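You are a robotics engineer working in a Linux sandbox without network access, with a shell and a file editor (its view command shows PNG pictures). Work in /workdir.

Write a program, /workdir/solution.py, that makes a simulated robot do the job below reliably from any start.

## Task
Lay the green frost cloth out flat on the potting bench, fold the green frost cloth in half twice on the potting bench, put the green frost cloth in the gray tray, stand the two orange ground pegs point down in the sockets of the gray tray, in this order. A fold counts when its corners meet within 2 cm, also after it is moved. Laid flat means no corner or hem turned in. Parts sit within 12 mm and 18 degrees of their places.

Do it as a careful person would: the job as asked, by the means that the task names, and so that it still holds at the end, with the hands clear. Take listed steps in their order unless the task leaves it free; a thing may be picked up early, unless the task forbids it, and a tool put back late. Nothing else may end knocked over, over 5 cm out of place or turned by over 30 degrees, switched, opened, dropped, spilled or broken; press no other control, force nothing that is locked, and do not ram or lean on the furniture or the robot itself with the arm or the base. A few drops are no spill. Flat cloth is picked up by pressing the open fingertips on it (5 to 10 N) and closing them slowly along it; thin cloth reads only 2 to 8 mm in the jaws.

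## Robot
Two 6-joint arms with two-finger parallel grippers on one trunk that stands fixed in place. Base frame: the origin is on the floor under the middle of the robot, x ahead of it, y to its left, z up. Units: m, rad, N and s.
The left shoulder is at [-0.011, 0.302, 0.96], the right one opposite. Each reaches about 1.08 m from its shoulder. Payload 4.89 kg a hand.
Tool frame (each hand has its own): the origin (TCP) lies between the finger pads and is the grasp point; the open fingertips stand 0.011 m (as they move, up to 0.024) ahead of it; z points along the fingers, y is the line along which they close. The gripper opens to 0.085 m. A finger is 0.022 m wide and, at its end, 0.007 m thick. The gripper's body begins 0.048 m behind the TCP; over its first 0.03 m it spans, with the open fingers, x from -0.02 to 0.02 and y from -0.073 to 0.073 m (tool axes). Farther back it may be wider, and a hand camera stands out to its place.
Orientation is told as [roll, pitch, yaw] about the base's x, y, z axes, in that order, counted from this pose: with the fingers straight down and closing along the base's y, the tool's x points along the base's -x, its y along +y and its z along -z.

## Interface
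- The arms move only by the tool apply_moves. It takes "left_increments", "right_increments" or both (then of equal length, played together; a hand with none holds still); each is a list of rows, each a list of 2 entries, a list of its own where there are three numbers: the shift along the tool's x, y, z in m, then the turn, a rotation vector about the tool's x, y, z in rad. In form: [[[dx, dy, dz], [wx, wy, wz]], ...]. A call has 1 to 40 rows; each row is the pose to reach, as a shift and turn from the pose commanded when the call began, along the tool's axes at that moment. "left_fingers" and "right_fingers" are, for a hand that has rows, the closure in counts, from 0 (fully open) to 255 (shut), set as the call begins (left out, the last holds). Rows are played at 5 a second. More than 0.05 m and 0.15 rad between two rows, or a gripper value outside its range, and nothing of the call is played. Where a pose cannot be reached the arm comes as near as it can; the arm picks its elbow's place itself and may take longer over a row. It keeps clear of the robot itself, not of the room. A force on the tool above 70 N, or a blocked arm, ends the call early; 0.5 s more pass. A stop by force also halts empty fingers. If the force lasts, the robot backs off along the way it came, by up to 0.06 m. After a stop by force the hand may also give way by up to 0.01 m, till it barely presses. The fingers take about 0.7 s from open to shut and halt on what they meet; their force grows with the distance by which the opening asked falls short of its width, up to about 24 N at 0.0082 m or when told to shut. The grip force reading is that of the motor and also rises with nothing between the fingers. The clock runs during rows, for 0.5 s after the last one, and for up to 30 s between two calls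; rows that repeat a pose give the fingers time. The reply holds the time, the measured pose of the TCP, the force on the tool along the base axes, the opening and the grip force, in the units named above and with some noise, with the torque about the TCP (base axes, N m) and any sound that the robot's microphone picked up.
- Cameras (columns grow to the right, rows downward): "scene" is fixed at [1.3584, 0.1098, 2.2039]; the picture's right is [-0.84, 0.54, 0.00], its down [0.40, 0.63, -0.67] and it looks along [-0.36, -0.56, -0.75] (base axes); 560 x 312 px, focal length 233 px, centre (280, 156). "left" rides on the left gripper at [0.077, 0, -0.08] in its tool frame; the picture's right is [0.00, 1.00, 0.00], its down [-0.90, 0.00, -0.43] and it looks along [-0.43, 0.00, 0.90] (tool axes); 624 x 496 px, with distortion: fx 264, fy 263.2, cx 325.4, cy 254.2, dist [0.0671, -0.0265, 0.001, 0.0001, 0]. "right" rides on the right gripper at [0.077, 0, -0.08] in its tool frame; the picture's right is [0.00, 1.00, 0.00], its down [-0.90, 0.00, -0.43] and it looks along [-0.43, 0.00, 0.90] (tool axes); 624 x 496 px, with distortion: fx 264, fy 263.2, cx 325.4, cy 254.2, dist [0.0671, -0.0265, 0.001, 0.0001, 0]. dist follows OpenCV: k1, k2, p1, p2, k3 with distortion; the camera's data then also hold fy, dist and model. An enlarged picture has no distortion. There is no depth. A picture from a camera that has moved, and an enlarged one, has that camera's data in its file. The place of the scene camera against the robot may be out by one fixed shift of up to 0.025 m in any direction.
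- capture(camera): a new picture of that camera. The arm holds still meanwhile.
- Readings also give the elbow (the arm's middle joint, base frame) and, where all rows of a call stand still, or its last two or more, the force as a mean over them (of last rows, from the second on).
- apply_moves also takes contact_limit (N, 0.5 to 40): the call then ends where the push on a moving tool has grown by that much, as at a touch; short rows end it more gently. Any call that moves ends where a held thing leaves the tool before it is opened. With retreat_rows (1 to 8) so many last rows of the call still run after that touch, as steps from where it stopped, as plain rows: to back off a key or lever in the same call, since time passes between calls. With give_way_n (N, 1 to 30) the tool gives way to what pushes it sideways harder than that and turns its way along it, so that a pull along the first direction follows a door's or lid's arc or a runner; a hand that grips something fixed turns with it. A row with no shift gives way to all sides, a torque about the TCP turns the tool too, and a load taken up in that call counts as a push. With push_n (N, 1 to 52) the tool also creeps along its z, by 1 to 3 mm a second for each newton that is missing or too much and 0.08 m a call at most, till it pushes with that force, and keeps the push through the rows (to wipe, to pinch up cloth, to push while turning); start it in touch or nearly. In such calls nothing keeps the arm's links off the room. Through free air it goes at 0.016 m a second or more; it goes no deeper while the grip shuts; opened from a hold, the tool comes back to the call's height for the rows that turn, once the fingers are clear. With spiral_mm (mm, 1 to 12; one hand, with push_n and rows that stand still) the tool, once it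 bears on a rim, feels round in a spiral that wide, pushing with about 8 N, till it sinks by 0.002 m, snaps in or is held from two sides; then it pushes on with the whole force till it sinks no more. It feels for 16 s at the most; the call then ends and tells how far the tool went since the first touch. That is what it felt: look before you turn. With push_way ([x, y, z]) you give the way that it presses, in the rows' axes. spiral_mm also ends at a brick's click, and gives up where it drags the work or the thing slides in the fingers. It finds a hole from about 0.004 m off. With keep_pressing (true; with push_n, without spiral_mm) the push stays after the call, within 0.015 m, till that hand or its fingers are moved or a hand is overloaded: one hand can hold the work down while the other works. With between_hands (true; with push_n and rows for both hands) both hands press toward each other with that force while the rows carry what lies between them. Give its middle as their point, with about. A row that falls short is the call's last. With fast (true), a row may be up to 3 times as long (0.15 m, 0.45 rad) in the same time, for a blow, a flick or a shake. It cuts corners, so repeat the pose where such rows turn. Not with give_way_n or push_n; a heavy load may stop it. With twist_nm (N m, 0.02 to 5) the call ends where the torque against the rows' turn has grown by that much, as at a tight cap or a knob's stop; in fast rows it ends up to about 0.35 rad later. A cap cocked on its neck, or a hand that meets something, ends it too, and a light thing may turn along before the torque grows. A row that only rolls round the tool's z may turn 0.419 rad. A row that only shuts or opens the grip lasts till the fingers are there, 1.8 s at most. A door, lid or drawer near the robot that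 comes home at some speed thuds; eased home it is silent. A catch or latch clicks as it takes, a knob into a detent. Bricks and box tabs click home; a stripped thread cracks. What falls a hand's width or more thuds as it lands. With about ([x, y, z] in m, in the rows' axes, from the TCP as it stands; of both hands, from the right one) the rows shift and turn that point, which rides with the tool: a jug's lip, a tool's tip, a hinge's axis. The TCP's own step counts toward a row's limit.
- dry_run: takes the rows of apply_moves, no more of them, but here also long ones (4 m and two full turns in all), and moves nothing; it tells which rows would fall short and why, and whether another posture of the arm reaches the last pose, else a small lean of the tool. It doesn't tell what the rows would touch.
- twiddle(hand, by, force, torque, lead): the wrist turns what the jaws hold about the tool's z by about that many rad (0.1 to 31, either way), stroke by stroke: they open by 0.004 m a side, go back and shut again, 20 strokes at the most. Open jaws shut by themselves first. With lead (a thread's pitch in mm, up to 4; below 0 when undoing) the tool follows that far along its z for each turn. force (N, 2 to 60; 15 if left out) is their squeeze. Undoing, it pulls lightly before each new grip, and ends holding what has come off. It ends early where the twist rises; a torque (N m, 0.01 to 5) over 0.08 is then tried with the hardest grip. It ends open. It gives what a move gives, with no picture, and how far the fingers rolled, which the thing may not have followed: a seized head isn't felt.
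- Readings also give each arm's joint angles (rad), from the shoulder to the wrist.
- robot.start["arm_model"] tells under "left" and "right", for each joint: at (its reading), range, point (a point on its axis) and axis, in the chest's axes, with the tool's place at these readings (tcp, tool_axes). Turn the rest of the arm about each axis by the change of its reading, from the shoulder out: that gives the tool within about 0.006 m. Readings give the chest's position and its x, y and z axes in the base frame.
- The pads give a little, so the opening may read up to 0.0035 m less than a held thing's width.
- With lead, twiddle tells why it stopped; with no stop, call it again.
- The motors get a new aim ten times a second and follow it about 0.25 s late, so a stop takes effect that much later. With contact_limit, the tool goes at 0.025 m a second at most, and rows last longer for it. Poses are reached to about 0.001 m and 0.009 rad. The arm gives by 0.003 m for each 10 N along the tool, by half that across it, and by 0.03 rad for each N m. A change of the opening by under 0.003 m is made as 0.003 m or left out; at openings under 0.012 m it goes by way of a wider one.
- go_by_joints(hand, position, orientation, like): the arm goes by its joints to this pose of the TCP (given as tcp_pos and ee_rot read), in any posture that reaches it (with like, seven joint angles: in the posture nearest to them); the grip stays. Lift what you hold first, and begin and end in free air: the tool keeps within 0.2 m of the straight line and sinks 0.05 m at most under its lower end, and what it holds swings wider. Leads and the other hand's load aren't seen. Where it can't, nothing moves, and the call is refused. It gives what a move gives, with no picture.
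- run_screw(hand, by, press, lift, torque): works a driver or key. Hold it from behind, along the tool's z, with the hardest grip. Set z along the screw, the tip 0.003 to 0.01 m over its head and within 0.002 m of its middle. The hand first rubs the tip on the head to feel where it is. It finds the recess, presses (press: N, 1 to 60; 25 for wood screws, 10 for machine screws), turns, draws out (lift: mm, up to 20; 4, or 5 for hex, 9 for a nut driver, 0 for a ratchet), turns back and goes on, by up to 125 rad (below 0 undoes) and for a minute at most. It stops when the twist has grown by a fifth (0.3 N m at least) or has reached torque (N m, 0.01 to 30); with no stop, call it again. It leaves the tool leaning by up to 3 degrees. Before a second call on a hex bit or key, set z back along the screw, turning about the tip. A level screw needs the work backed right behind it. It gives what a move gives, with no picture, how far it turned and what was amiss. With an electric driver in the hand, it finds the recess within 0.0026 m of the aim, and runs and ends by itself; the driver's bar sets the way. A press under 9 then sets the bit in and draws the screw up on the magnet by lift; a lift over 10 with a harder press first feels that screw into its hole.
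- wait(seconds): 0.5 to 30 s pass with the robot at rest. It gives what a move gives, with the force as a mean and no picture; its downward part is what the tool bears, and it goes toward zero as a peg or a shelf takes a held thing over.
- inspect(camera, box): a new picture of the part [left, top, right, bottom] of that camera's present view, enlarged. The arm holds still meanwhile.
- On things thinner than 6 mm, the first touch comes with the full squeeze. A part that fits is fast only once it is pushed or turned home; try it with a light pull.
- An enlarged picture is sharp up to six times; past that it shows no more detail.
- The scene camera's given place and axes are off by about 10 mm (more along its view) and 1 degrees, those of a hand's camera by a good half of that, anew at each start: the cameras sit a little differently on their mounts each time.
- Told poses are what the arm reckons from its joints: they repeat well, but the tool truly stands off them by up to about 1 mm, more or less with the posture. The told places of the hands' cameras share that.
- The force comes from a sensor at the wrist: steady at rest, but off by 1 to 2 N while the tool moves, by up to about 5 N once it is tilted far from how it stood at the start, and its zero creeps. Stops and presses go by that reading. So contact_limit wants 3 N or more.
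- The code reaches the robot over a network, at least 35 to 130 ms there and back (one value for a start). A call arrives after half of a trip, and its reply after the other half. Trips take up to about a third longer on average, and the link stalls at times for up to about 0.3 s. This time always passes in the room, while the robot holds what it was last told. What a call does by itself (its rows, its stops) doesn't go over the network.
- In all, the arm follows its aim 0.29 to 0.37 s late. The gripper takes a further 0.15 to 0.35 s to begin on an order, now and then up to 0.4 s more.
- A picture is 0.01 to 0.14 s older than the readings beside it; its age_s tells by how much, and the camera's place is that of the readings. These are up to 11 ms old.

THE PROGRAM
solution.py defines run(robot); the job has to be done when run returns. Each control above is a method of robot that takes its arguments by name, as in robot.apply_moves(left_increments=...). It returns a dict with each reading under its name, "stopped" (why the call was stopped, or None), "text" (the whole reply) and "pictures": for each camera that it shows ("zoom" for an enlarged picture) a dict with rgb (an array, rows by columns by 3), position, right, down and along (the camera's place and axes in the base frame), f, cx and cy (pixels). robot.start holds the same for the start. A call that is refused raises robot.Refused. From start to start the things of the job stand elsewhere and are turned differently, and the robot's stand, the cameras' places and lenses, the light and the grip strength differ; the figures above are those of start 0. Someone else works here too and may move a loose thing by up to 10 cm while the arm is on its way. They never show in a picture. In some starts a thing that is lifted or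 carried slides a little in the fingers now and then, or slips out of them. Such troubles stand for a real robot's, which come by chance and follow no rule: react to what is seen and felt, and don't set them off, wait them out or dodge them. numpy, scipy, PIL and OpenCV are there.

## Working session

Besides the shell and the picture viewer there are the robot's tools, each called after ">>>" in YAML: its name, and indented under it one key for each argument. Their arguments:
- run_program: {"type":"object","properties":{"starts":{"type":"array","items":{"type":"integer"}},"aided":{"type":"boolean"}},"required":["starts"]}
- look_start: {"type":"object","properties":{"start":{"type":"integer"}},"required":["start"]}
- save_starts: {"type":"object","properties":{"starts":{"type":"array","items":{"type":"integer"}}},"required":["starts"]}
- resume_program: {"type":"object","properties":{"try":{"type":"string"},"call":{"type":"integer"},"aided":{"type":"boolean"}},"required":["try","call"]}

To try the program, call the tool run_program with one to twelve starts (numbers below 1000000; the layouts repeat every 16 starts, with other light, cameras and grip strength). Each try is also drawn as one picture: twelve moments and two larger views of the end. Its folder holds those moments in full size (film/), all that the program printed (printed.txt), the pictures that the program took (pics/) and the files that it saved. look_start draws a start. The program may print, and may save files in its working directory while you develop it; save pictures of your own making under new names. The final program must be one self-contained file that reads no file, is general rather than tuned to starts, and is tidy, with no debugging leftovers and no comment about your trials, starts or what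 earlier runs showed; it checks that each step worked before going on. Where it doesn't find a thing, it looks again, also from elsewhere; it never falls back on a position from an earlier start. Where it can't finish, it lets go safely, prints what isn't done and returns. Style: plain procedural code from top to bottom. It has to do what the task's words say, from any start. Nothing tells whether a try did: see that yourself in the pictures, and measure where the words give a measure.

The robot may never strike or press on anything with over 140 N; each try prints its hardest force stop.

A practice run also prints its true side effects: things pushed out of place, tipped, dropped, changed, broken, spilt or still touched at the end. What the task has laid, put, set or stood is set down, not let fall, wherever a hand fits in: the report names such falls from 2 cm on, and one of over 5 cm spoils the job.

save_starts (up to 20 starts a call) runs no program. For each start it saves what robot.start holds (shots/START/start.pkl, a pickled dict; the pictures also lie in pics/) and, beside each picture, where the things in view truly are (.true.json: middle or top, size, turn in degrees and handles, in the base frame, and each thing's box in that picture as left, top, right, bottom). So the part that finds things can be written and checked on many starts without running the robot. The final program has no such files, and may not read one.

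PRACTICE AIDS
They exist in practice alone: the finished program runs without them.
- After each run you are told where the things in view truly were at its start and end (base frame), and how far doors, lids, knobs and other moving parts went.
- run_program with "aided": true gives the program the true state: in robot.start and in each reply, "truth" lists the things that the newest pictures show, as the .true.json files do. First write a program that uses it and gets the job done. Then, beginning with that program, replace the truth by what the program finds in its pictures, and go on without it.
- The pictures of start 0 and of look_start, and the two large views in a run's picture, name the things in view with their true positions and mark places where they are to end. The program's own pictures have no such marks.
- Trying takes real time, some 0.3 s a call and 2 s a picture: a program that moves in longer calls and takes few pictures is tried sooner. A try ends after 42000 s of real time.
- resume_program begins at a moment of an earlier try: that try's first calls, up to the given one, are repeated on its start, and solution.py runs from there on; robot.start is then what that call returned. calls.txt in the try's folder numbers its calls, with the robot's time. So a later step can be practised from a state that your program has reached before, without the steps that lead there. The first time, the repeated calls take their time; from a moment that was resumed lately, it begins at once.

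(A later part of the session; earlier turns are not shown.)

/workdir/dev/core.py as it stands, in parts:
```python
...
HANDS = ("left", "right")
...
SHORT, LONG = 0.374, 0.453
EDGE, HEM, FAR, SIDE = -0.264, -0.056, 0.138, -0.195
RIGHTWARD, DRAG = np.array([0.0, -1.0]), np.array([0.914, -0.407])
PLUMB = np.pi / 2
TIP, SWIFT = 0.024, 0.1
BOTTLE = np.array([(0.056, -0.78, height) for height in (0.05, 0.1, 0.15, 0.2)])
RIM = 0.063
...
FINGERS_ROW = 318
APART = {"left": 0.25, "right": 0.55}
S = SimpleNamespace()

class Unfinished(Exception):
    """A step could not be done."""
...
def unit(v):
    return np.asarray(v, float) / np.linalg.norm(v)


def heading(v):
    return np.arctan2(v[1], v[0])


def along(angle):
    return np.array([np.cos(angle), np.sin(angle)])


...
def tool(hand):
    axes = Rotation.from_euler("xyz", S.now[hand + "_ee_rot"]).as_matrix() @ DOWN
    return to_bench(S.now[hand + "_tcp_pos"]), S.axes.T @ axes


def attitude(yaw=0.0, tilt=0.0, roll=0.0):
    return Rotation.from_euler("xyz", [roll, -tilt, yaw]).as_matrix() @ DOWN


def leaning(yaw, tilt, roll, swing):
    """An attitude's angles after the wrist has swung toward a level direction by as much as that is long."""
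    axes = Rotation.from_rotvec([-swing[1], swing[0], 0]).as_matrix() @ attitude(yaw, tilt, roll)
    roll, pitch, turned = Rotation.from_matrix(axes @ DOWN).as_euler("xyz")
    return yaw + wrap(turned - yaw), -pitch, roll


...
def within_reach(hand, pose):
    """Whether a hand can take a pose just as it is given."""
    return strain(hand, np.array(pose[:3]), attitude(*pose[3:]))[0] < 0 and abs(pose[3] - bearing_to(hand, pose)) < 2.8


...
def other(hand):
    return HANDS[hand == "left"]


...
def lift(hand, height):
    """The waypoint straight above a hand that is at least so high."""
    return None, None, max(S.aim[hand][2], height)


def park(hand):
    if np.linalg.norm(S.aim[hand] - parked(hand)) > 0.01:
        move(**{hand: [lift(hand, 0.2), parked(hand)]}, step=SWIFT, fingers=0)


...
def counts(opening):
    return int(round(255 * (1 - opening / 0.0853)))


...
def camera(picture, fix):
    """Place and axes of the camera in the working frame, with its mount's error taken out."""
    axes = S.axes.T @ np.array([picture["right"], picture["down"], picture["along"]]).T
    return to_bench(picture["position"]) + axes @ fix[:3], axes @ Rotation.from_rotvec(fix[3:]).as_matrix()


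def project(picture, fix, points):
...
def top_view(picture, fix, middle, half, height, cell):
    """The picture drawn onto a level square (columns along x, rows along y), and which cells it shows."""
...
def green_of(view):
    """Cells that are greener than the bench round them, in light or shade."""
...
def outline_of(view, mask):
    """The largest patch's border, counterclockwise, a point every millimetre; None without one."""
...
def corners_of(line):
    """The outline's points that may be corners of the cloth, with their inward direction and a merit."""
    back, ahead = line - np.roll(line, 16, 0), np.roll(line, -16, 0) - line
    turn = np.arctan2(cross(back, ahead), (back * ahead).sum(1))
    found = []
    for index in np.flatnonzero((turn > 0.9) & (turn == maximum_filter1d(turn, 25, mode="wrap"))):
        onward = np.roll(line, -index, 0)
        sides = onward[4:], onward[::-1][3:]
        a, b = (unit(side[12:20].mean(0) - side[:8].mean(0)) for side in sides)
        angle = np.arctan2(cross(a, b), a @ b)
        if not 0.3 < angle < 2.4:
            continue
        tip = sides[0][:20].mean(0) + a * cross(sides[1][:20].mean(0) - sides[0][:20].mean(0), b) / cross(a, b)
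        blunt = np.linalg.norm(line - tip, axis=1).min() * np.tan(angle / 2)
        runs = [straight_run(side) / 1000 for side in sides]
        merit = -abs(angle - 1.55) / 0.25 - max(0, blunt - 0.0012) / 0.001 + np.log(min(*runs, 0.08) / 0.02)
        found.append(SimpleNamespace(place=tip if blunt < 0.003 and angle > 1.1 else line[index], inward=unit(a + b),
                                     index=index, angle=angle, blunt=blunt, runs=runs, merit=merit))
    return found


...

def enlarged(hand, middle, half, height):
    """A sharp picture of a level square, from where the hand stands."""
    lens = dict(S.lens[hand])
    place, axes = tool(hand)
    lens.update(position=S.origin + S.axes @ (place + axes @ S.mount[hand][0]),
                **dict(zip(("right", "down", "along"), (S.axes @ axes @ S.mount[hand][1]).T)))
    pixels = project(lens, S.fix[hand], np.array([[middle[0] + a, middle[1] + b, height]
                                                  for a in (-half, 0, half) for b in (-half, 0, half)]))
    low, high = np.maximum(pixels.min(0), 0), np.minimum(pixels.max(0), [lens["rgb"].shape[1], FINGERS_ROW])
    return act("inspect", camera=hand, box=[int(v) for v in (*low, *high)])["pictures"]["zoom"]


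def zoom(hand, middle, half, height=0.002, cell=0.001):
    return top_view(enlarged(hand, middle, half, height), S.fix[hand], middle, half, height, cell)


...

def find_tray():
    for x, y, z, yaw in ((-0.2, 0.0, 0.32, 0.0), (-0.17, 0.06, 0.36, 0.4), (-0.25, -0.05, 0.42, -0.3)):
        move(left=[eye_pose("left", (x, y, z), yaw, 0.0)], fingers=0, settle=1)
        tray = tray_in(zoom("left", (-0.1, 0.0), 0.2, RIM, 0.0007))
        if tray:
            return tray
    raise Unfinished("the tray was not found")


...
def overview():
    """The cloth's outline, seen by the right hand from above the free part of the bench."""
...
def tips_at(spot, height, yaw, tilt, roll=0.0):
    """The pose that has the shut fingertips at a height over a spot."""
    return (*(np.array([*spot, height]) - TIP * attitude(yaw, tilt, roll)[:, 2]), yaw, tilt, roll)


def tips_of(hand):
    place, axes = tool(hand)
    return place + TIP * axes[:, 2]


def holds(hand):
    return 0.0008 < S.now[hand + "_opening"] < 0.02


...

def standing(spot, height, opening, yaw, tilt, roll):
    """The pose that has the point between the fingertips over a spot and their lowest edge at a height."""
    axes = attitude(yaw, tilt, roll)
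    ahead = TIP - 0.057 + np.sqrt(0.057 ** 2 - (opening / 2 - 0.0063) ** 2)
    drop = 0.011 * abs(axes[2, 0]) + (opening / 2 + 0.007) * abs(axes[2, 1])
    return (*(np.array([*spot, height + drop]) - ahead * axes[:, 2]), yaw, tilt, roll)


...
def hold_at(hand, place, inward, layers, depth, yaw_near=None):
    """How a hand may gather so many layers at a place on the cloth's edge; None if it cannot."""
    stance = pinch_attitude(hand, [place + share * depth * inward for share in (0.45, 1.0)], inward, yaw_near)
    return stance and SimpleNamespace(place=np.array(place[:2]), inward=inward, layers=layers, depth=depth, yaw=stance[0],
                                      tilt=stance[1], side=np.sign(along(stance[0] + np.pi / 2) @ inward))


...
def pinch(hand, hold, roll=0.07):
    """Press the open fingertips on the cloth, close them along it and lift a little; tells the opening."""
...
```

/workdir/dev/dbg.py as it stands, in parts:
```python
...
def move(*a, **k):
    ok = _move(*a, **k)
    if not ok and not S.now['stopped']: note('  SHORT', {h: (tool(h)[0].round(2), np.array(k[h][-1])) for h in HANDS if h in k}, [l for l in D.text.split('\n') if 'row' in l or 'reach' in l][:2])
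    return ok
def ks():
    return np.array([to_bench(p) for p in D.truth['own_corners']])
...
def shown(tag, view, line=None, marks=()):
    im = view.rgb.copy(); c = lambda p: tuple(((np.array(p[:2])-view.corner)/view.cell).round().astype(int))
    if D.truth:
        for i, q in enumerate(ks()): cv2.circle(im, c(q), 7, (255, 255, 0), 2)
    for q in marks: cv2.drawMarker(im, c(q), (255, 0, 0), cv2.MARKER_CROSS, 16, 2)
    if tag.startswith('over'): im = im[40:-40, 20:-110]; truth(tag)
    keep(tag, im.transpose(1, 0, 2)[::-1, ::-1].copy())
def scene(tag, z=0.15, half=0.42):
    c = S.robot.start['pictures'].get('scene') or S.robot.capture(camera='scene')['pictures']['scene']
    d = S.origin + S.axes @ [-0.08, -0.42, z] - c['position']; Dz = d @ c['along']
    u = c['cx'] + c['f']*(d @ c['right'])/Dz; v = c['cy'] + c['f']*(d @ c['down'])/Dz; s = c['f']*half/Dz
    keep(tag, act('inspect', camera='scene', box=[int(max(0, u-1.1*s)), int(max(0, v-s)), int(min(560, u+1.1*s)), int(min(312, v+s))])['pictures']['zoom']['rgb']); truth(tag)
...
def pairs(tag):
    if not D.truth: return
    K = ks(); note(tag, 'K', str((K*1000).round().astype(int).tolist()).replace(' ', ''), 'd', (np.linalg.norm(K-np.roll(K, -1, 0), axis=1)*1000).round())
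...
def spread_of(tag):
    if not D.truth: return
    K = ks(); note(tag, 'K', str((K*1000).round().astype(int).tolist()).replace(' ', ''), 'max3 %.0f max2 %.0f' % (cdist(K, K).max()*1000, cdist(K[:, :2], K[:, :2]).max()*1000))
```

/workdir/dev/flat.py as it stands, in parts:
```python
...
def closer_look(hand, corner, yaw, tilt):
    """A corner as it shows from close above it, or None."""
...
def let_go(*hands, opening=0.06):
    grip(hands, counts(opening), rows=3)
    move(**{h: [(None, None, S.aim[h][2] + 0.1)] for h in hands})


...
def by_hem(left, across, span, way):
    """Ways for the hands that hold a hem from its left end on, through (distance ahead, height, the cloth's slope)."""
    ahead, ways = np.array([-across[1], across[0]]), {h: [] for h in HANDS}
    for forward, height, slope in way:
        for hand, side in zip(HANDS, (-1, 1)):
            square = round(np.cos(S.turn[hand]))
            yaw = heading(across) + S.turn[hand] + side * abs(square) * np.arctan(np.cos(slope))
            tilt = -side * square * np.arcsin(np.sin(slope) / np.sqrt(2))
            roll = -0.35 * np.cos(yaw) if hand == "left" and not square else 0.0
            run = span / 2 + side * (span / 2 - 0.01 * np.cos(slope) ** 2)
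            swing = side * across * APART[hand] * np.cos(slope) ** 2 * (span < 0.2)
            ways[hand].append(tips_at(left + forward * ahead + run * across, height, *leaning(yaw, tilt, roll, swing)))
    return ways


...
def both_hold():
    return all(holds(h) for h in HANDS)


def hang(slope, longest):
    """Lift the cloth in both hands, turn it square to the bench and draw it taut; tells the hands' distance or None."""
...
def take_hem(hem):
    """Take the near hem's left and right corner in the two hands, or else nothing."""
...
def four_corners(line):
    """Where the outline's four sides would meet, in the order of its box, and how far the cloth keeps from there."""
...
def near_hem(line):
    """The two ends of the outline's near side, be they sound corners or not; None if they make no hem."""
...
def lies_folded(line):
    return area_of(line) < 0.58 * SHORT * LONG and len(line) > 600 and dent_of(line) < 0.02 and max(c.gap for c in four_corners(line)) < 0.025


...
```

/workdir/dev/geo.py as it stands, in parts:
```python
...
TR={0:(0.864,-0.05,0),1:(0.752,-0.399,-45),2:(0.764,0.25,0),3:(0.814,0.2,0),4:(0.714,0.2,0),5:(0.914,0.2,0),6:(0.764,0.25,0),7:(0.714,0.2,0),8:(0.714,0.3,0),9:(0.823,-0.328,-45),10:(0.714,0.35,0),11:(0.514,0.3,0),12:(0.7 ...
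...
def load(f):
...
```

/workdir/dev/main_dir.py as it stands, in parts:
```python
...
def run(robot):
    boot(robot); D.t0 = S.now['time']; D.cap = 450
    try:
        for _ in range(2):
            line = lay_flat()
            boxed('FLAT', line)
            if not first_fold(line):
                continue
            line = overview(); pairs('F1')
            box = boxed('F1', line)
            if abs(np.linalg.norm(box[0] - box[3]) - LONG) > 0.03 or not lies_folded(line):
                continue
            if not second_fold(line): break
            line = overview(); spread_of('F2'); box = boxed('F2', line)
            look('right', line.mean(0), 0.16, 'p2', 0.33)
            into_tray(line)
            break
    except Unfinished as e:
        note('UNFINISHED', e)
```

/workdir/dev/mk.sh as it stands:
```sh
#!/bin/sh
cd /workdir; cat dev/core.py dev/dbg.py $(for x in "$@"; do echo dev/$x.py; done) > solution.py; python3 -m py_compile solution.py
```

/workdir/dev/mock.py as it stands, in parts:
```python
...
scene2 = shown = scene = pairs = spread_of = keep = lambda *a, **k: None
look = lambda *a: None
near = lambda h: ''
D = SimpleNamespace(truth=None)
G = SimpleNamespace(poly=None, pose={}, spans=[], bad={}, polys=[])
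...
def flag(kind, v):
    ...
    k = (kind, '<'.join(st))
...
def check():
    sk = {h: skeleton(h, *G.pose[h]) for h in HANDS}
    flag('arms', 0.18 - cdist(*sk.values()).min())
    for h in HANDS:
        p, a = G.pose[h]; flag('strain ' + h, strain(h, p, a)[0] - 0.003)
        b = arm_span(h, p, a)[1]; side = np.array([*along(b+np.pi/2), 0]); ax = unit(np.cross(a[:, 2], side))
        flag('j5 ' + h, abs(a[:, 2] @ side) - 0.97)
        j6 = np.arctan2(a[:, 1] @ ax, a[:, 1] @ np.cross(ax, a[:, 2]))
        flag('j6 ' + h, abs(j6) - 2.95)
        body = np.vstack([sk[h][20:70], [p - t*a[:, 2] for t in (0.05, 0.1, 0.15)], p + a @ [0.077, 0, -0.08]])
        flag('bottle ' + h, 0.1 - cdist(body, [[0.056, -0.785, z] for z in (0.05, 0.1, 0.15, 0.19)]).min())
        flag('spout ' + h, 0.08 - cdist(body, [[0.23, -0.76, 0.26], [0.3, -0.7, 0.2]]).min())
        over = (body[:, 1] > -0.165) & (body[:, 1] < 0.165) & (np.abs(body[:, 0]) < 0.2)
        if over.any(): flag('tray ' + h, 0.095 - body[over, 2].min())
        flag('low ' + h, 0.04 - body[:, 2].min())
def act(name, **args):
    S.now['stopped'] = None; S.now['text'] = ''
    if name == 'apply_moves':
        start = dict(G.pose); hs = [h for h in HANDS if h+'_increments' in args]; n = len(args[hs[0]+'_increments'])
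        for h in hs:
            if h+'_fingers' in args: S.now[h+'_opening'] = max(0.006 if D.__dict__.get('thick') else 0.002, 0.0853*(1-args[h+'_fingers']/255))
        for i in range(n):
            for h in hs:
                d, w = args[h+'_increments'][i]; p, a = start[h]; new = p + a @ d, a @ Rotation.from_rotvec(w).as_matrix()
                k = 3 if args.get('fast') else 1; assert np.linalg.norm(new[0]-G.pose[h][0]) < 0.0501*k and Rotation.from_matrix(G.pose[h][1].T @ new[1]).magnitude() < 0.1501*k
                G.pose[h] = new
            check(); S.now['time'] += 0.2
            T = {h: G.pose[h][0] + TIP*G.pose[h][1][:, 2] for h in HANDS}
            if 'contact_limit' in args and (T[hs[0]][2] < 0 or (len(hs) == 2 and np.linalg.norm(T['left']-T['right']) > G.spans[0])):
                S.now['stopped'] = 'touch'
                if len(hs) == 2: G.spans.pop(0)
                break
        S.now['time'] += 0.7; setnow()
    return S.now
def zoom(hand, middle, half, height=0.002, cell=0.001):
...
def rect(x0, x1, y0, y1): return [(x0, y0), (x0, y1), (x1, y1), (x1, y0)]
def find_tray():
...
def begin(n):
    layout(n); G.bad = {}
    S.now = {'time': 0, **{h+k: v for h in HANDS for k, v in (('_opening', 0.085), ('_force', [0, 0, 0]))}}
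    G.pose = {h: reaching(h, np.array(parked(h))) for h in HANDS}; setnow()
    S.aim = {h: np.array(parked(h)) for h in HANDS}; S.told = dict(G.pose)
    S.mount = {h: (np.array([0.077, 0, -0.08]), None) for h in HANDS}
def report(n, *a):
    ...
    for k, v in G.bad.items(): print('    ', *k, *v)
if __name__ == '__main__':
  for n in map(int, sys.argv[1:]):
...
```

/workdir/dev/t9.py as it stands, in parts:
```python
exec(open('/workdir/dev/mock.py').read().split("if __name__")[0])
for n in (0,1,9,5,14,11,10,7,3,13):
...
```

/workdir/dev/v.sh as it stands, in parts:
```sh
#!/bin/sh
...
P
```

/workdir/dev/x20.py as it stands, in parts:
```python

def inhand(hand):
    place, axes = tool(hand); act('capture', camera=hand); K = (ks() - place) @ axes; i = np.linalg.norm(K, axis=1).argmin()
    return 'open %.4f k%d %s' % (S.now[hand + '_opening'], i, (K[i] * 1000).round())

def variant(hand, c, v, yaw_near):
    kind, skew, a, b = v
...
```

```bash
cd /workdir; cat > dev/fold.py <<'E'


# ----------------------------------------------------------------- folding

def lead(left, across, span, way, **options):
    """Lead the held hem along a way that is counted from a place for its left end."""
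    return move(**by_hem(left, across, span, way), **options)


def held_hem():
    """The left fingertips' place, and the direction and length of the line from there to the right ones."""
    left, right = (tips_of(h)[:2] for h in HANDS)
    return left, unit(right - left), np.linalg.norm(right - left)


def laid_corner(spot, outward):
    """The corner of the cloth that lies about a spot, seen by the hand that has the better view of it."""
    def aside(hand):
        return np.abs(project(lens_now(hand), S.fix[hand], np.array([*spot, 0.0])) - (312, 159)) / (312, 159)

    hand = min(HANDS, key=lambda h: aside(h).max())
    if aside(hand).max() > 0.95:
        note('unseen', aside('left').round(2), aside('right').round(2))
        return spot
    view = zoom(hand, spot, 0.06, cell=0.0005)
    line = outline_of(view, green_of(view))
    shown('low', view); note('   by', hand, aside(hand).round(2))
    return spot if line is None else line[np.argmax(line @ outward)]


def scooping(spot, height, opening, inward, turn):
    """The pose of the slanting hand that has the end of its lower finger over a spot, at a height."""
    angles = leaning(heading(inward) + turn, 0.0, 0.0, -SLANT * inward)
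    axes = attitude(*angles)
    return (*(np.array([*spot, height]) - ahead_at(opening) * axes[:, 2] + opening / 2 * np.sign(axes[2, 1]) * axes[:, 1]), *angles)


def scoop(hand, corner):
    """Take all layers of a corner that overhangs the bench's edge by their faces, with one finger from below."""
    corner = closer_look(hand, corner, 0.0, 0.0)
    if not corner or corner.place[0] > EDGE - 0.02:
        return False
    spot = corner.place + min(DEEP, (EDGE - 0.011 - corner.place[0]) / corner.inward[0]) * corner.inward
    for skew in (0.0, 0.15, -0.15, 0.3, -0.3, 0.45):
        way = along(heading(corner.inward) + skew)
        stages = [scooping(spot - back * way, height, 0.085, way, np.pi / 2)
                  for back, height in ((0.05, 0.06), (0.05, -0.002), (0.0, -0.04), (0.0, 0.002))]
        if all(within_reach(hand, pose) for pose in stages):
            break
    note('   scoop', hand, corner.place.round(3), round(heading(corner.inward), 2), spot.round(3), skew); pairs('   before')
    move(**{hand: stages[:2]}, fingers=0)
    move(**{hand: stages[2:3]}, step=0.012, options={"contact_limit": 5}); scene2('under', [*spot, 0.0], 0.09)
    move(**{hand: stages[3:]}, step=0.012, options={"contact_limit": 5}); scene2('up', [*spot, 0.0], 0.09)
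    for opening in (0.06, 0.035, 0.015, 0.0):
        move(**{hand: [scooping(spot, 0.004, opening, way, np.pi / 2)]}, fingers=counts(opening), settle=1)
    move(**{hand: [(None, None, S.aim[hand][2] + 0.015)]}, settle=1)
    note('   scooped', S.now[hand + '_opening'], inhand(hand))
    return holds(hand)


def release(inward, *hands):
    """Open the slanting hands a little and draw them out from under the corners."""
    move(**{h: [(None, None, S.aim[h][2] + 0.008)] for h in hands}, fingers=counts(0.03), settle=2)
    move(**{h: [(*(S.aim[h][:2] - 0.045 * way),), (None, None, S.aim[h][2] + 0.1)] for h, way in zip(hands, inward)}, step=0.02)


def fold(span, length, width, y, reach):
    """Draw the hanging cloth over the bench's edge till just its left corner overhangs, and lay the held hem on that."""
    corner, across, half = np.array([EDGE - 0.032, y]), along(np.arcsin(0.044 / width) - np.pi / 2), length / 2
    ahead, inset = along(heading(across) + np.pi / 2), (width - span) / 2
    lead(corner + inset * RIGHTWARD, RIGHTWARD, span, [(-0.015, length + 0.03, PLUMB)], settle=5)
    lead(corner + inset * RIGHTWARD, RIGHTWARD, span, [(-0.015, length - 0.09, PLUMB)])
    run = 0.255
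    for _ in range(3):
        lead(corner + inset * across, across, span, [(run, length - 0.174, 2.3)], step=0.02, settle=1)
        left = laid_corner(corner, -ahead - across)
        note('pull', run, left.round(4)); pairs('   at'); scene2('pull', [*corner, 0.0], 0.09)
        if left[0] > corner[0] - 0.006:
            break
        run += corner[0] - left[0]
    lead(left + inset * across, across, span,
         [(half + 0.008, half - 0.037, 1.5), (0.8 * half, 0.775 * half, 1.15), (0.105, 0.125, 0.85)], step=0.025, settle=1)
    if not both_hold():
        return False
    left, right = laid_corner(left, -ahead - across), laid_corner(left + width * across, -ahead + across)
    note('low', left.round(4), right.round(4)); pairs('look')
    across = unit(right - left)
    lead(left + (reach - 0.01) * across, across, span, [(0.025 + reach, 0.067, 0.5), (reach, 0.012, 0.2)], step=0.02, settle=1)
    note('tips', *[tips_of(h).round(3) for h in HANDS], inhand('left')); scene2('rel', [*left, 0.0], 0.12)
    release([unit(ahead + across), unit(ahead - across)], *HANDS)
    S.slant = 0.0
    park("left")
    return True


def first_fold(line):
    """Hang the flat cloth by its near hem and fold that onto the other."""
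    hem = near_hem(line)
    span = hem and take_hem(hem) and hang(0.0, LONG - 0.016)
    return span and fold(span, SHORT, LONG, SIDE - 0.01, 0.02)


def second_fold(line):
    """Hang the strip by its left end, turn it and fold that end onto the other."""
    loose, closed = four_corners(line)[:2]
    park("right")
    if not scoop("left", loose):
        return False
    for depth in (0.016, 0.021, 0.026):
        hold = hold_at("right", closed.place, closed.inward, 1, depth, -0.8)
        seen = hold and closer_look("right", closed, hold.yaw, hold.tilt)
        if seen and pinch("right", hold_at("right", seen.place, closed.inward, 1, depth, -0.8), 0.1) > 0.0014:
            break
    S.turn, S.slant = {h: 0.0 for h in HANDS}, SLANT
    left, across, span = held_hem()
    lead(left + [0.03, 0.0], along(-0.6), span, [(0.0, 0.15, 2.2)], step=0.04)
    left, top = np.array([-0.2, SIDE - 0.05]), [(0.0, LONG + 0.03, PLUMB)]
    lead(left, RIGHTWARD, span, top)
    lead(left, RIGHTWARD, SHORT / 2 - 0.02, top, step=0.0008, options={"contact_limit": 3})
    span = held_hem()[2] - 0.003
    note('span %.3f' % span, [(S.now[h + '_opening'], inhand(h)) for h in HANDS]); scene('hang', 0.25, 0.42)
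    return both_hold() and fold(span, LONG, SHORT / 2, SIDE - 0.035, DEEP / np.sqrt(2))


def into_tray(line):
    """Take the packet by its four corners, hang it over the tray and lay it in."""
    corner, _, opposite, _ = four_corners(line)
    size, inward = np.linalg.norm(opposite.tip - corner.tip), unit(opposite.tip - corner.tip)
    park("right")
    tray = find_tray()
    way = along(tray.yaw - np.arctan2(SHORT / 2, LONG / 2))
    far, drop = tray.middle + size / 2 * way, size - 0.02
    hand = min(HANDS, key=lambda h: cdist([corner.tip, far], [S.shoulder[h][:2]]).max())
    park(other(hand))
    if not scoop(hand, corner):
        return False
    start, yaw = heading(inward) + np.pi / 2, heading(way) + np.pi / 2
    move(**{hand: [tips_at(corner.tip + run * inward, height, *leaning(start, 0, 0, -lean * inward))
                   for run, height, lean in ((0.06, 0.06, 0.7), (0.14, 0.2, 0.3), (0.13, 0.37, 0.0))]
            + [tips_at(far + 0.015 * way, 0.37, yaw, 0.0)]}, step=0.035, settle=4)
    spread_of('hung'); scene2('hung', [*far, 0.2], 0.25)
    slope = (-0.015, drop + 0.01), (0.03, drop - 0.01), (0.09, drop - 0.045), (0.18, drop - 0.13), (size - 0.055, 0.08), (size - 0.036, 0.03)
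    move(**{hand: [tips_at(far - run * way, height, *leaning(yaw, 0, 0, -1.4 * run * way)) for run, height in slope]}, step=0.02, settle=1)
    let_go(hand, opening=0.04)
    look(hand, tray.middle, 0.17, 'tray', 0.37, 0.02); spread_of('tray')
    return True
E
python3 - <<'E'
exec(open('dev/ed.py').read())
sub('core','TIP, SWIFT = 0.024, 0.1','TIP, SWIFT = 0.024, 0.1\nSLANT, DEEP = 0.9, 0.032')
sub('core','S = SimpleNamespace()','S = SimpleNamespace(slant=0.0)')
cut('core','def enlarged(','    low, high =','''def lens_now(hand):
    """The data of a hand's camera as it stands."""
    place, axes = tool(hand)
    return dict(S.lens[hand], position=S.origin + S.axes @ (place + axes @ S.mount[hand][0]),
                **dict(zip(("right", "down", "along"), (S.axes @ axes @ S.mount[hand][1]).T)))


def enlarged(hand, middle, half, height):
    """A sharp picture of a level square, from where the hand stands."""
    lens = lens_now(hand)
    pixels = project(lens, S.fix[hand], np.array([[middle[0] + a, middle[1] + b, height]
                                                  for a in (-half, 0, half) for b in (-half, 0, half)]))
''')
cut('core','def standing(','    drop =','''def ahead_at(opening):
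    """How far the fingertips stand ahead of the TCP."""
    return TIP - 0.057 + np.sqrt(0.057 ** 2 - (opening / 2 - 0.0063) ** 2)


def standing(spot, height, opening, yaw, tilt, roll):
    """The pose that has the point between the fingertips over a spot and their lowest edge at a height."""
    axes = attitude(yaw, tilt, roll)
''')
sub('core','height + drop]) - ahead * axes','height + drop]) - ahead_at(opening) * axes')
sub('flat','''            ways[hand].append(''','''            if hand == "left" and S.slant:
                swing = -S.slant * np.cos(slope) ** 2 * unit(across + np.sign(np.cos(slope)) * ahead)
            ways[hand].append(''')
open('dev/dbg.py','a').write('''def inhand(hand):
    if not D.truth: return ''
    p, a = tool(hand); K = (ks() - tips_of(hand)) @ a * 1000
    return ' '.join('k%d(%.0f,%.0f,%.0f)' % (i, *k) for i, k in enumerate(K) if np.linalg.norm(k) < 70)
''')
sub('main','if abs(np.linalg.norm(box[0] - box[3]) - LONG) > 0.03 or not lies_folded(line):','if abs(np.linalg.norm(box[0] - box[3]) - LONG) > 0.05:')
sub('mock','near = lambda h: \'\'','near = inhand = lambda h: \'\'')
sub('mock',"    S.mount = {h: (np.array([0.077, 0, -0.08]), None) for h in HANDS}","""    S.mount = {h: (np.array([0.077, 0, -0.08]), np.array([[0, 1, 0], [-0.9, 0, -0.43], [-0.43, 0, 0.9]]).T) for h in HANDS}
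    S.lens = {h: dict(f=264, cx=325, cy=254, dist=[0.0671, -0.0265, 0.001, 0.0001, 0]) for h in HANDS}; S.fix = {h: np.zeros(6) for h in HANDS}""")
sub('mock',"        flag('low ' + h, 0.04 - body[:, 2].min())","""        flag('low ' + h, 0.04 - body[body[:, 0] > EDGE - 0.04, 2].min(initial=1))
        w = S.now[h + '_opening']; kn = [p + a @ [x, s * (0.032 + w / 2), z] for x in (-0.02, 0.02) for s in (1, -1) for z in (-0.048, -0.078)]
        for nm, pts, r in (('beam ', body, 0.05), ('beamk ', np.array(kn), 0.0)):
            B = S.origin + pts @ S.axes.T; flag(nm + h, np.minimum(0.18 + r - B[:, 0], 0.8 + r - B[:, 2])[np.abs(B[:, 1]) < 0.55 + r].max(initial=0))
        flag('knuckle ' + h, max(min(k[0] - EDGE, 0.015 - k[2]) for k in kn))""")
sub('mock',"(T[hs[0]][2] < 0 or","((T[hs[0]][2] < 0 and T[hs[0]][0] > EDGE + 0.002) or")
E
cat > dev/mock2.py <<'E'
exec(open('/workdir/dev/mock.py').read().split("if __name__")[0])
snap = lambda h: {'rgb': 0}
def skewed(y, length, width):
    c = np.array([EDGE - 0.032, y]); a = along(np.arcsin(0.044 / width) - np.pi / 2); h = along(heading(a) + np.pi / 2) * length
    return [c, c + h, c + h + a * width, c + a * width]
fold0 = fold
def fold(span, length, width, y, reach):
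    G.poly = skewed(y, length / 2, width); return fold0(span, length, width, y, reach)
for n in map(int, sys.argv[1:]):
    begin(n); D.thick = 0; r = []
    note = lambda *a: r.append(' '.join(map(str, a))) if re.search('no stance|unseen|scoop$' + '|by' * (len(sys.argv) < 4), str(a[0])) else None
    import re
    G.poly = rect(-0.22, 0.154, -0.18, -0.633); line = overview(); G.bad = {}; G.spans = [0.425]; r.append(first_fold(line))
    line = overview(); G.spans = [0.16]; r.append(second_fold(line))
    r.append(into_tray(overview()))
    report(n, re.sub(r' +', ' ', str(r)))
E
python3 dev/mock2.py 14 && python3 dev/mock2.py 0 1 9 5 11 10 7 15 | cut -c1-230
```

```text
14 t 139 ['unseen [0.62 1.74] [1.09 0.24]', ' by left [0.37 0.58]', ' by right [0.29 0.58]', True, ' scoop left [-0.296 -0.205] -0.69 [-0.275 -0.222] 0.0', 'unseen [0.43 1.88] [0.5 1.08]', ' by right [0. 0.09]', ' by left [0.07 0.66]', True, ' scoop left [-0.297 -0.23 ] -0.54 [-0.275 -0.243] 0.0', True]
     tray right pinch<second_fold 0.001 [[-0.29, -0.21, 0.03], [-0.12, -0.2, 0.01]]
0 t 144 ['unseen [0.63 1.8 ] [1.09 0.24]', True, ' scoop left [-0.296 -0.205] -0.69 [-0.275 -0.222] 0.0', 'unseen [0.47 1.86] [0.5 1.08]', True, ' scoop right [-0.297 -0.23 ] -0.54 [-0.275 -0.243] 0.0', True]
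     tray right pinch<second_fold 0.001 [[-0.29, -0.21, 0.03], [-0.12, -0.2, 0.01]]
1 t 145 ['unseen [0.92 2.81] [1.09 0.24]', True, ' scoop left [-0.296 -0.205] -0.69 [-0.275 -0.222] 0.0', 'unseen [0.93 1.29] [0.5 1.08]', True, ' scoop right [-0.297 -0.23 ] -0.54 [-0.275 -0.243] 0.0', True]
     arms release<fold 0.008 [[-0.31, -0.19, 0.14], [-0.26, -0.66, 0.14]]
     arms park<fold 0.027 [[-0.31, -0.19, 0.2], [-0.26, -0.66, 0.14]]
     tray right pinch<second_fold 0.001 [[-0.29, -0.21, 0.03], [-0.12, -0.2, 0.01]]
     arms lead<fold 0.026 [[-0.31, -0.23, 0.5], [-0.31, -0.42, 0.5]]
9 t 142 ['unseen [0.85 2.47] [1.09 0.24]', True, ' scoop left [-0.296 -0.205] -0.69 [-0.275 -0.222] 0.0', 'unseen [0.93 1.29] [0.5 1.08]', True, ' scoop right [-0.297 -0.23 ] -0.54 [-0.275 -0.243] 0.0', True]
     tray right pinch<second_fold 0.001 [[-0.29, -0.21, 0.03], [-0.12, -0.2, 0.01]]
5 t 140 ['unseen [0.62 1.74] [1.09 0.24]', True, ' scoop left [-0.296 -0.205] -0.69 [-0.275 -0.222] 0.0', 'unseen [0.43 1.88] [0.5 1.08]', True, ' scoop left [-0.297 -0.23 ] -0.54 [-0.275 -0.243] 0.0', True]
     tray right pinch<second_fold 0.001 [[-0.29, -0.21, 0.03], [-0.12, -0.2, 0.01]]
11 t 144 ['unseen [0.62 1.74] [1.09 0.24]', True, ' scoop left [-0.296 -0.205] -0.69 [-0.275 -0.222] 0.45', 'unseen [0.43 1.88] [0.5 1.08]', True, ' scoop left [-0.297 -0.23 ] -0.54 [-0.275 -0.243] 0.15', True]
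     beamk left scoop<second_fold 0.016 [[-0.27, -0.22, 0.01], [-0.13, -0.8, 0.36]]
     beam left scoop<second_fold 0.006 [[-0.27, -0.22, 0.01], [-0.13, -0.8, 0.36]]
     tray right pinch<second_fold 0.001 [[-0.29, -0.22, 0.03], [-0.12, -0.2, 0.01]]
     strain left park<fold 0.008 [[-0.17, 0.05, 0.26], [-0.25, -0.43, 0.14]]
     beamk left scoop<into_tray 0.016 [[-0.27, -0.24, 0.01], [-0.13, -0.8, 0.36]]
     beam left scoop<into_tray 0.006 [[-0.27, -0.24, 0.01], [-0.13, -0.8, 0.36]]
10 t 141 ['unseen [0.62 1.74] [1.09 0.24]', True, ' scoop left [-0.296 -0.205] -0.69 [-0.275 -0.222] 0.45', 'unseen [0.43 1.88] [0.5 1.08]', True, ' scoop left [-0.297 -0.23 ] -0.54 [-0.275 -0.243] 0.15', True]
     tray right pinch<second_fold 0.001 [[-0.29, -0.22, 0.03], [-0.12, -0.2, 0.01]]
7 t 141 ['unseen [0.62 1.74] [1.09 0.24]', True, ' scoop left [-0.296 -0.205] -0.69 [-0.275 -0.222] 0.0', 'unseen [0.43 1.88] [0.5 1.08]', True, ' scoop left [-0.297 -0.23 ] -0.54 [-0.275 -0.243] 0.0', True]
     tray right pinch<second_fold 0.001 [[-0.29, -0.21, 0.03], [-0.12, -0.2, 0.01]]
15 t 141 ['unseen [0.62 1.74] [1.09 0.24]', True, ' scoop left [-0.296 -0.205] -0.69 [-0.275 -0.222] 0.0', 'unseen [0.43 1.88] [0.5 1.08]', True, ' scoop left [-0.297 -0.23 ] -0.54 [-0.275 -0.243] 0.0', True]
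     tray right pinch<second_fold 0.001 [[-0.29, -0.21, 0.03], [-0.12, -0.2, 0.01]]
```

```bash
cd /workdir; for s in 1.8 1.57 1.3; do sed -i -E "s/length - 0.174, [0-9.]+\)/length - 0.174, $s)/" dev/fold.py; echo $s; python3 dev/mock2.py 14 1 | grep -E '^[0-9]' | sed -E "s/' scoop[^']*'//g" | cut -c1-250; done
```

```text
1.8
14 t 138 [' by right [0.66 0.46]', ' by left [0.37 0.58]', ' by right [0.29 0.58]', True, , ' by right [0.54 0.65]', ' by right [0. 0.09]', ' by left [0.07 0.66]', True, , True]
1 t 144 [' by right [0.66 0.46]', ' by left [0.53 0.59]', ' by right [0.29 0.58]', True, , ' by right [0.54 0.65]', ' by right [0. 0.09]', ' by left [0.07 0.66]', True, , True]
1.57
14 t 138 [' by right [0.44 0.6 ]', ' by left [0.37 0.58]', ' by right [0.29 0.58]', True, , ' by right [0.51 0.44]', ' by right [0. 0.09]', ' by left [0.07 0.66]', True, , True]
1 t 144 [' by right [0.44 0.6 ]', ' by left [0.53 0.59]', ' by right [0.29 0.58]', True, , ' by right [0.45 0.43]', ' by right [0. 0.09]', ' by left [0.07 0.66]', True, , True]
1.3
14 t 138 [' by left [0.7 0.79]', ' by left [0.37 0.58]', ' by right [0.29 0.58]', True, , ' by right [0.53 0.2 ]', ' by right [0. 0.09]', ' by left [0.07 0.66]', True, , True]
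1 t 144 [' by right [0.21 0.81]', ' by left [0.53 0.59]', ' by right [0.29 0.58]', True, , ' by right [0.34 0.23]', ' by right [0. 0.09]', ' by left [0.07 0.66]', True, , True]
```

```bash
cd /workdir; sed -i -E "s/length - 0.174, [0-9.]+\)/length - 0.174, 1.6)/" dev/fold.py; python3 - <<'E'
exec(open('dev/ed.py').read())
sub('core','def enlarged(hand, middle, half, height):','def enlarged(hand, middle, half, height, lowest):')
sub('core','[lens["rgb"].shape[1], FINGERS_ROW])','[lens["rgb"].shape[1], lowest])')
sub('core','''cell=0.001):
    return top_view(enlarged(hand, middle, half, height),''','''cell=0.001, lowest=FINGERS_ROW):
    return top_view(enlarged(hand, middle, half, height, lowest),''')
sub('mock','cell=0.001):','cell=0.001, lowest=0):')
cut('fold','    def aside(hand):','def scooping','''    found = []
    for hand in HANDS:
        lens = lens_now(hand)
        column, row = project(lens, S.fix[hand], np.array([*spot, 0.0]))
        if 30 < column < 594 and 30 < row < (460 if abs(column - lens["cx"]) > 110 else FINGERS_ROW - 15):
            view = zoom(hand, spot, 0.05, cell=0.0005, lowest=496)
            line = outline_of(view, green_of(view))
            eye = camera(lens, S.fix[hand])[0]
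            shown('low', view)
            if line is not None:
                found.append((np.linalg.norm(eye[:2] - spot) / eye[2], line[np.argmax(line @ outward)]))
                note('   by', hand, round(column), round(row), eye.round(3), found[-1][1].round(4))
    return min(found, key=lambda pair: pair[0])[1] if found else spot


''')
sub('mock2',"'|by' * (len(sys.argv) < 4), str(a[0])) else None","'|by' * (len(sys.argv) < 4), str(a[0])) else None")
E
python3 dev/mock2.py 14 1 | grep -E '^[0-9]' | sed -E "s/' scoop[^']*'//g; s/\[[^]]*\]//g" | cut -c1-350; dev/mk.sh flat fold main
```

```text
14 t 138  ', ' by right 165 67  ', ' by left 428 252  ', ' by right 222 252  ', True, , ' by right 159 233  ', ' by left 136 218  ', ' by right 313 145  ', ' by left 291 264  ', ' by right 200 276  ', True, , True]
1 t 144  ', ' by left 476 252  ', ' by right 222 252  ', True, , ' by right 167 231  ', ' by left 136 218  ', ' by right 313 145  ', ' by left 291 264  ', ' by right 200 276  ', True, , True]
```

>>> resume_program:
  try: "071_start14"
  call: 104
  aided: true

```text
start 14: the program ran to its end; ended at 283 s after 46 calls; force stops 0; side effects: none; picture: runs/072_start14/film.png
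truly, at the start (base frame, m): green frost cloth middle [0.789, -0.185, 0.828], its own corners [[0.78, -0.066, 0.801], [0.687, -0.142, 0.816], [0.849, -0.288, 0.807], [0.803, -0.12, 0.839]], 16% lying open; potting bench top [1.11, 0.41, 0.8], turned -90.0 degrees; gray tray top [0.864, 0.25, 0.817], turned -90.0 degrees; orange ground peg middle [0.637, 0.318, 0.82], turned 180.0 degrees; orange ground peg middle [0.637, 0.182, 0.82], turned 0.0 degrees; frost kit board middle [0.812, 0.25, 0.806], turned -90.0 degrees; gray tray middle [0.851, 0.25, 0.838], turned -90.0 degrees
truly, at the end (base frame, m): green frost cloth middle [0.706, -0.165, 0.802], its own corners [[0.596, 0.046, 0.801], [0.604, 0.042, 0.815], [0.635, -0.387, 0.802], [0.643, -0.401, 0.801]], 50% lying open; potting bench top [1.11, 0.41, 0.8], turned -90.0 degrees; gray tray top [0.864, 0.25, 0.817], turned -90.0 degrees; orange ground peg middle [0.637, 0.318, 0.82], turned 180.0 degrees; orange ground peg middle [0.637, 0.182, 0.82], turned 0.0 degrees; frost kit board middle [0.812, 0.25, 0.806], turned -90.0 degrees; gray tray middle [0.851, 0.25, 0.838], turned -90.0 degrees; small spray bottle trigger middle [0.93, -0.564, 0.98], turned to -0.0 degrees (shut 0.0, open 20.0); small spray bottle middle [0.92, -0.535, 0.912], turned 110.0 degrees
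truly, parts that move: small spray bottle trigger turns from 0 (shut) to 20 (open) degrees: -0 at the start, -0 to -0 on the way, -0 at the end
```

```bash
cd /workdir; cut -c1-190 runs/072_start14/log.txt | grep -v ' open '; dev/v.sh 072 'low|pull|rel|over|close' 6 250
```

```text
  214 area 1.00 gaps [6, 5, 2, 4] dent 5 T 1.0
  214 FLAT box [[-198,-191],[178,-189],[180,-643],[-192,-645]] sides [376. 454. 373. 454.] gaps [6, 5, 2, 4] dent 5 area 0.999
  223    pinch right 0.016 0.0015 k2 21
  233    pinch right 0.015 0.0019 k2 8
  243    pinch left 0.016 0.0019 k1 13
  254 span 0.409 [(0.0019, 'k1 14', 90), (0.0019, 'k2 8', -90)] [-0.5, 1.0, -0.9]
  262    by left 550 356 [-0.037 -0.182  0.328] [-0.2688 -0.2026]
  262    by right 160 72 [ 0.001 -0.632  0.325] [-0.2684 -0.2021]
  262 pull 0.255 [-0.2688 -0.2026]
  262    at K [[-270,-203,1],[-42,-199,211],[0,-620,212],[-226,-649,1]] d [310. 423. 311. 448.]
  265    by left 433 253 [-0.161 -0.227  0.254] [-0.2682 -0.2027]
  265    by right 220 258 [-0.127 -0.613  0.254] [-0.2245 -0.6476]
  265 low [-0.2682 -0.2027] [-0.2245 -0.6476]
  265 look K [[-270,-203,1],[-162,-216,136],[-119,-623,141],[-226,-649,1]] d [173. 410. 178. 448.]
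  268 tips [-0.246 -0.221  0.012] [-0.207 -0.607  0.012] k0(-1,29,11) k1(4,0,-10)
  278 F1 K [[-270,-203,1],[-262,-207,15],[-234,-636,2],[-226,-650,1]] d [ 17. 430.  16. 449.]
  278 F1 box [[-272,-193],[-88,-177],[-51,-632],[-237,-651]] sides [185. 457. 187. 460.] gaps [10, 1, 0, 13] dent 11 area 0.501
(500, 1917, 3)
```

View /workdir/dev/m.png

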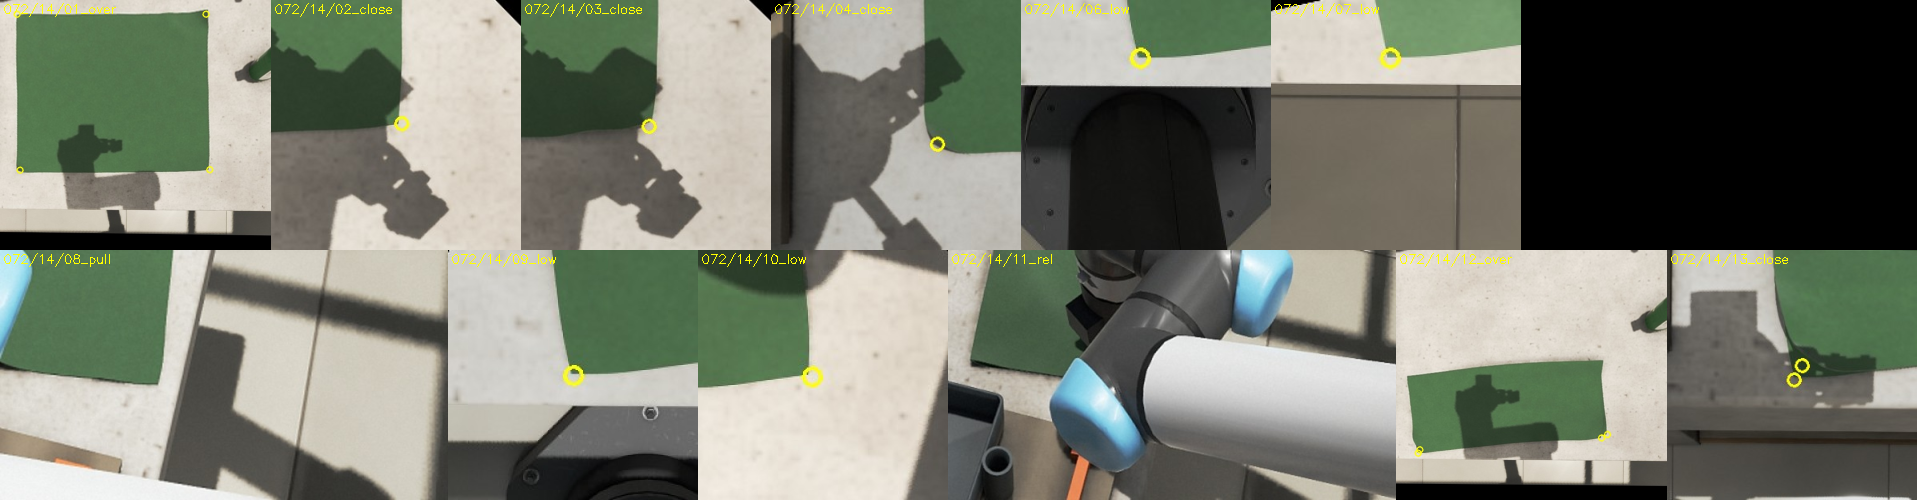

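```bash
cd /workdir; cat > dev/t11.py <<'E'
exec(open('/workdir/dev/geo.py').read())
for n in range(16):
    for t in json.load(open('/workdir/shots/%d/pics/000_scene.true.json'%n)):
        if t['name']=='potting bench':
            x,y,a=TR[n]; a=np.radians(a); M=np.array([[np.cos(a),-np.sin(a)],[np.sin(a),np.cos(a)]])
            c=(np.array(t['top'][:2])-[x,y])@M
            print(n,c.round(3),{k:v for k,v in t.items() if k not in('name','top','box')})
E
python3 dev/t11.py; dev/v.sh 071 '^01_over' -6 260
```

```text
(520, 1692, 3)Traceback (most recent call last):
  File "/workdir/dev/t11.py", line 4, in <module>
    if t['name']=='potting bench':
       ~^^^^^^^^
TypeError: string indices must be integers, not 'str'
```

View /workdir/dev/m.png

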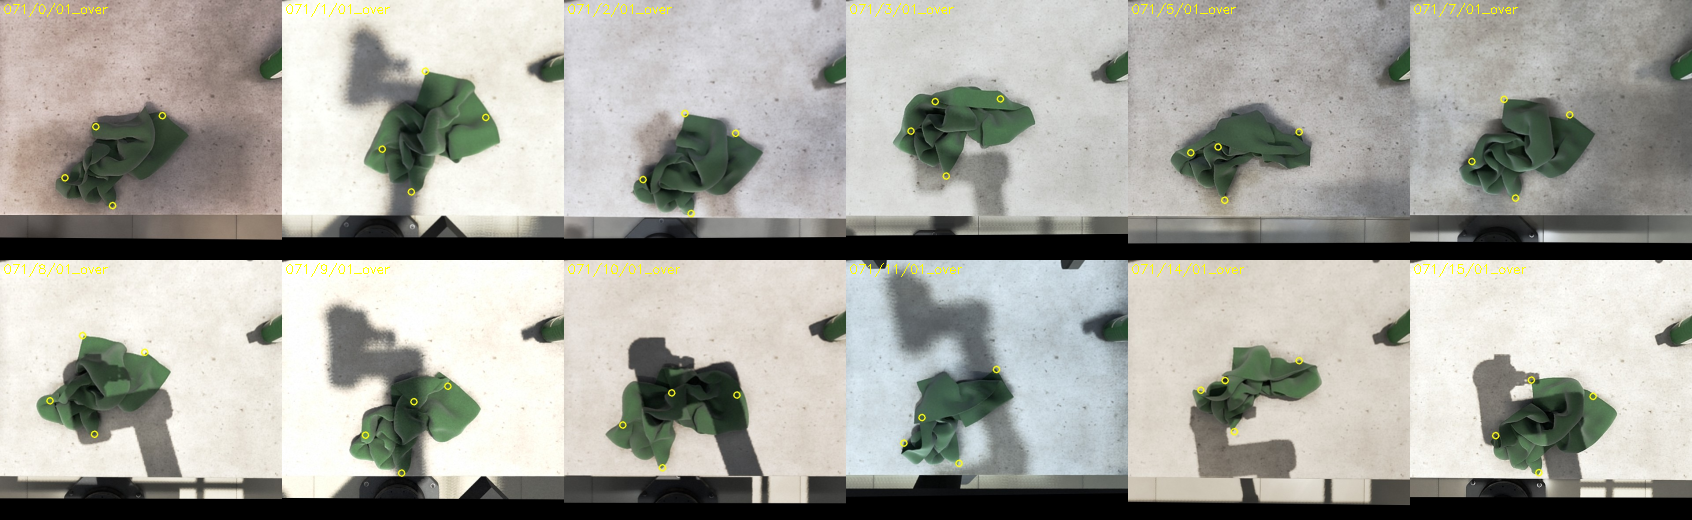

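```bash
cd /workdir; python3 - <<'E'
exec(open('dev/ed.py').read())
sub('core','''def find_tray():''','''def feel_edge():
    """Where the bench's front face is, by a touch with the side of the shut fingertips."""
    park("right")
    move(left=[lift("left", 0.15), (EDGE - 0.035, SIDE - 0.04, 0.1, 0.0, 0.0, 0.0), (None, None, TIP - 0.012)], fingers=255)
    if move(left=[(EDGE + 0.02,)], step=0.004, options={"contact_limit": 4}):
        raise Unfinished("the bench's edge was not felt")
    brink = tips_of("left")[0] + 0.011
    note('brink', round(brink, 4), S.now['left_force'])
    move(left=[(brink - 0.02,), lift("left", 0.15)])
    return brink


def find_tray():''')
sub('fold','corner.place[0] > EDGE - 0.02','corner.place[0] > S.brink - 0.02')
sub('fold','(EDGE - 0.011 - corner','(S.brink - 0.011 - corner')
sub('fold','np.array([EDGE - 0.032, y])','np.array([S.brink - 0.032, y])')
sub('fold','    run = 0.255','    run = 0.24')
sub('fold','[(-0.015, length + 0.03','[(0.0, length + 0.03')
sub('fold','[(-0.015, length - 0.09','[(0.0, length - 0.09')
sub('main',"D.cap = 450\n","D.cap = 450; S.brink = feel_edge()\n")
sub('mock',"G.bad = {}\n","G.bad = {}; S.brink = -0.28\n")
sub('mock',"EDGE + 0.002","S.brink + 0.002"); sub('mock',"k[0] - EDGE","k[0] - S.brink"); sub('mock',"> EDGE - 0.04","> S.brink - 0.04")
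sub('mock2','EDGE','S.brink')
E
dev/mk.sh flat fold main
```

```text
(no output)
```

>>> resume_program:
  try: "071_start14"
  call: 104
  aided: true

```text
start 14: the program ran to its end; ended at 412 s after 119 calls; force stops 0; side effects: none; picture: runs/073_start14/film.png
truly, at the start (base frame, m): green frost cloth middle [0.789, -0.185, 0.828], its own corners [[0.78, -0.066, 0.801], [0.687, -0.142, 0.816], [0.849, -0.288, 0.807], [0.803, -0.12, 0.839]], 16% lying open; potting bench top [1.11, 0.41, 0.8], turned -90.0 degrees; gray tray top [0.864, 0.25, 0.817], turned -90.0 degrees; orange ground peg middle [0.637, 0.318, 0.82], turned 180.0 degrees; orange ground peg middle [0.637, 0.182, 0.82], turned 0.0 degrees; frost kit board middle [0.812, 0.25, 0.806], turned -90.0 degrees; gray tray middle [0.851, 0.25, 0.838], turned -90.0 degrees
truly, at the end (base frame, m): green frost cloth middle [0.883, 0.177, 0.831], its own corners [[0.784, 0.321, 0.831], [0.786, 0.318, 0.818], [0.774, 0.115, 0.815], [0.775, 0.117, 0.817]], 32% lying open; potting bench top [1.11, 0.41, 0.8], turned -90.0 degrees; gray tray top [0.864, 0.25, 0.817], turned -90.0 degrees; orange ground peg middle [0.637, 0.318, 0.82], turned 180.0 degrees; orange ground peg middle [0.637, 0.182, 0.82], turned 0.0 degrees; gray tray middle [0.851, 0.25, 0.838], turned -90.0 degrees; frost kit board middle [0.812, 0.25, 0.806], turned -90.0 degrees; pouch top middle [1.169, 0.293, 0.927]; mycorrhizae pouch middle [1.109, 0.328, 0.854], turned -121.0 degrees; ball of twine middle [0.982, 0.482, 0.835], turned -89.0 degrees; small spray bottle trigger middle [0.93, -0.564, 0.98], turned to -0.0 degrees (shut 0.0, open 20.0); small spray bottle middle [0.92, -0.535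, 0.912], turned 110.0 degrees; potting scoop middle [0.847, 0.55, 0.821], turned -94.0 degrees; measuring spoon middle [1.16, 0.456, 0.804], turned -25.0 degrees; plant label middle [0.975, 0.569, 0.801], turned -89.0 degrees; worm castings sack middle [1.293, 0.179, 0.905], turned -125.0 degrees
truly, parts that move: small spray bottle trigger turns from 0 (shut) to 20 (open) degrees: -0 at the start, -0 to -0 on the way, -0 at the end
```

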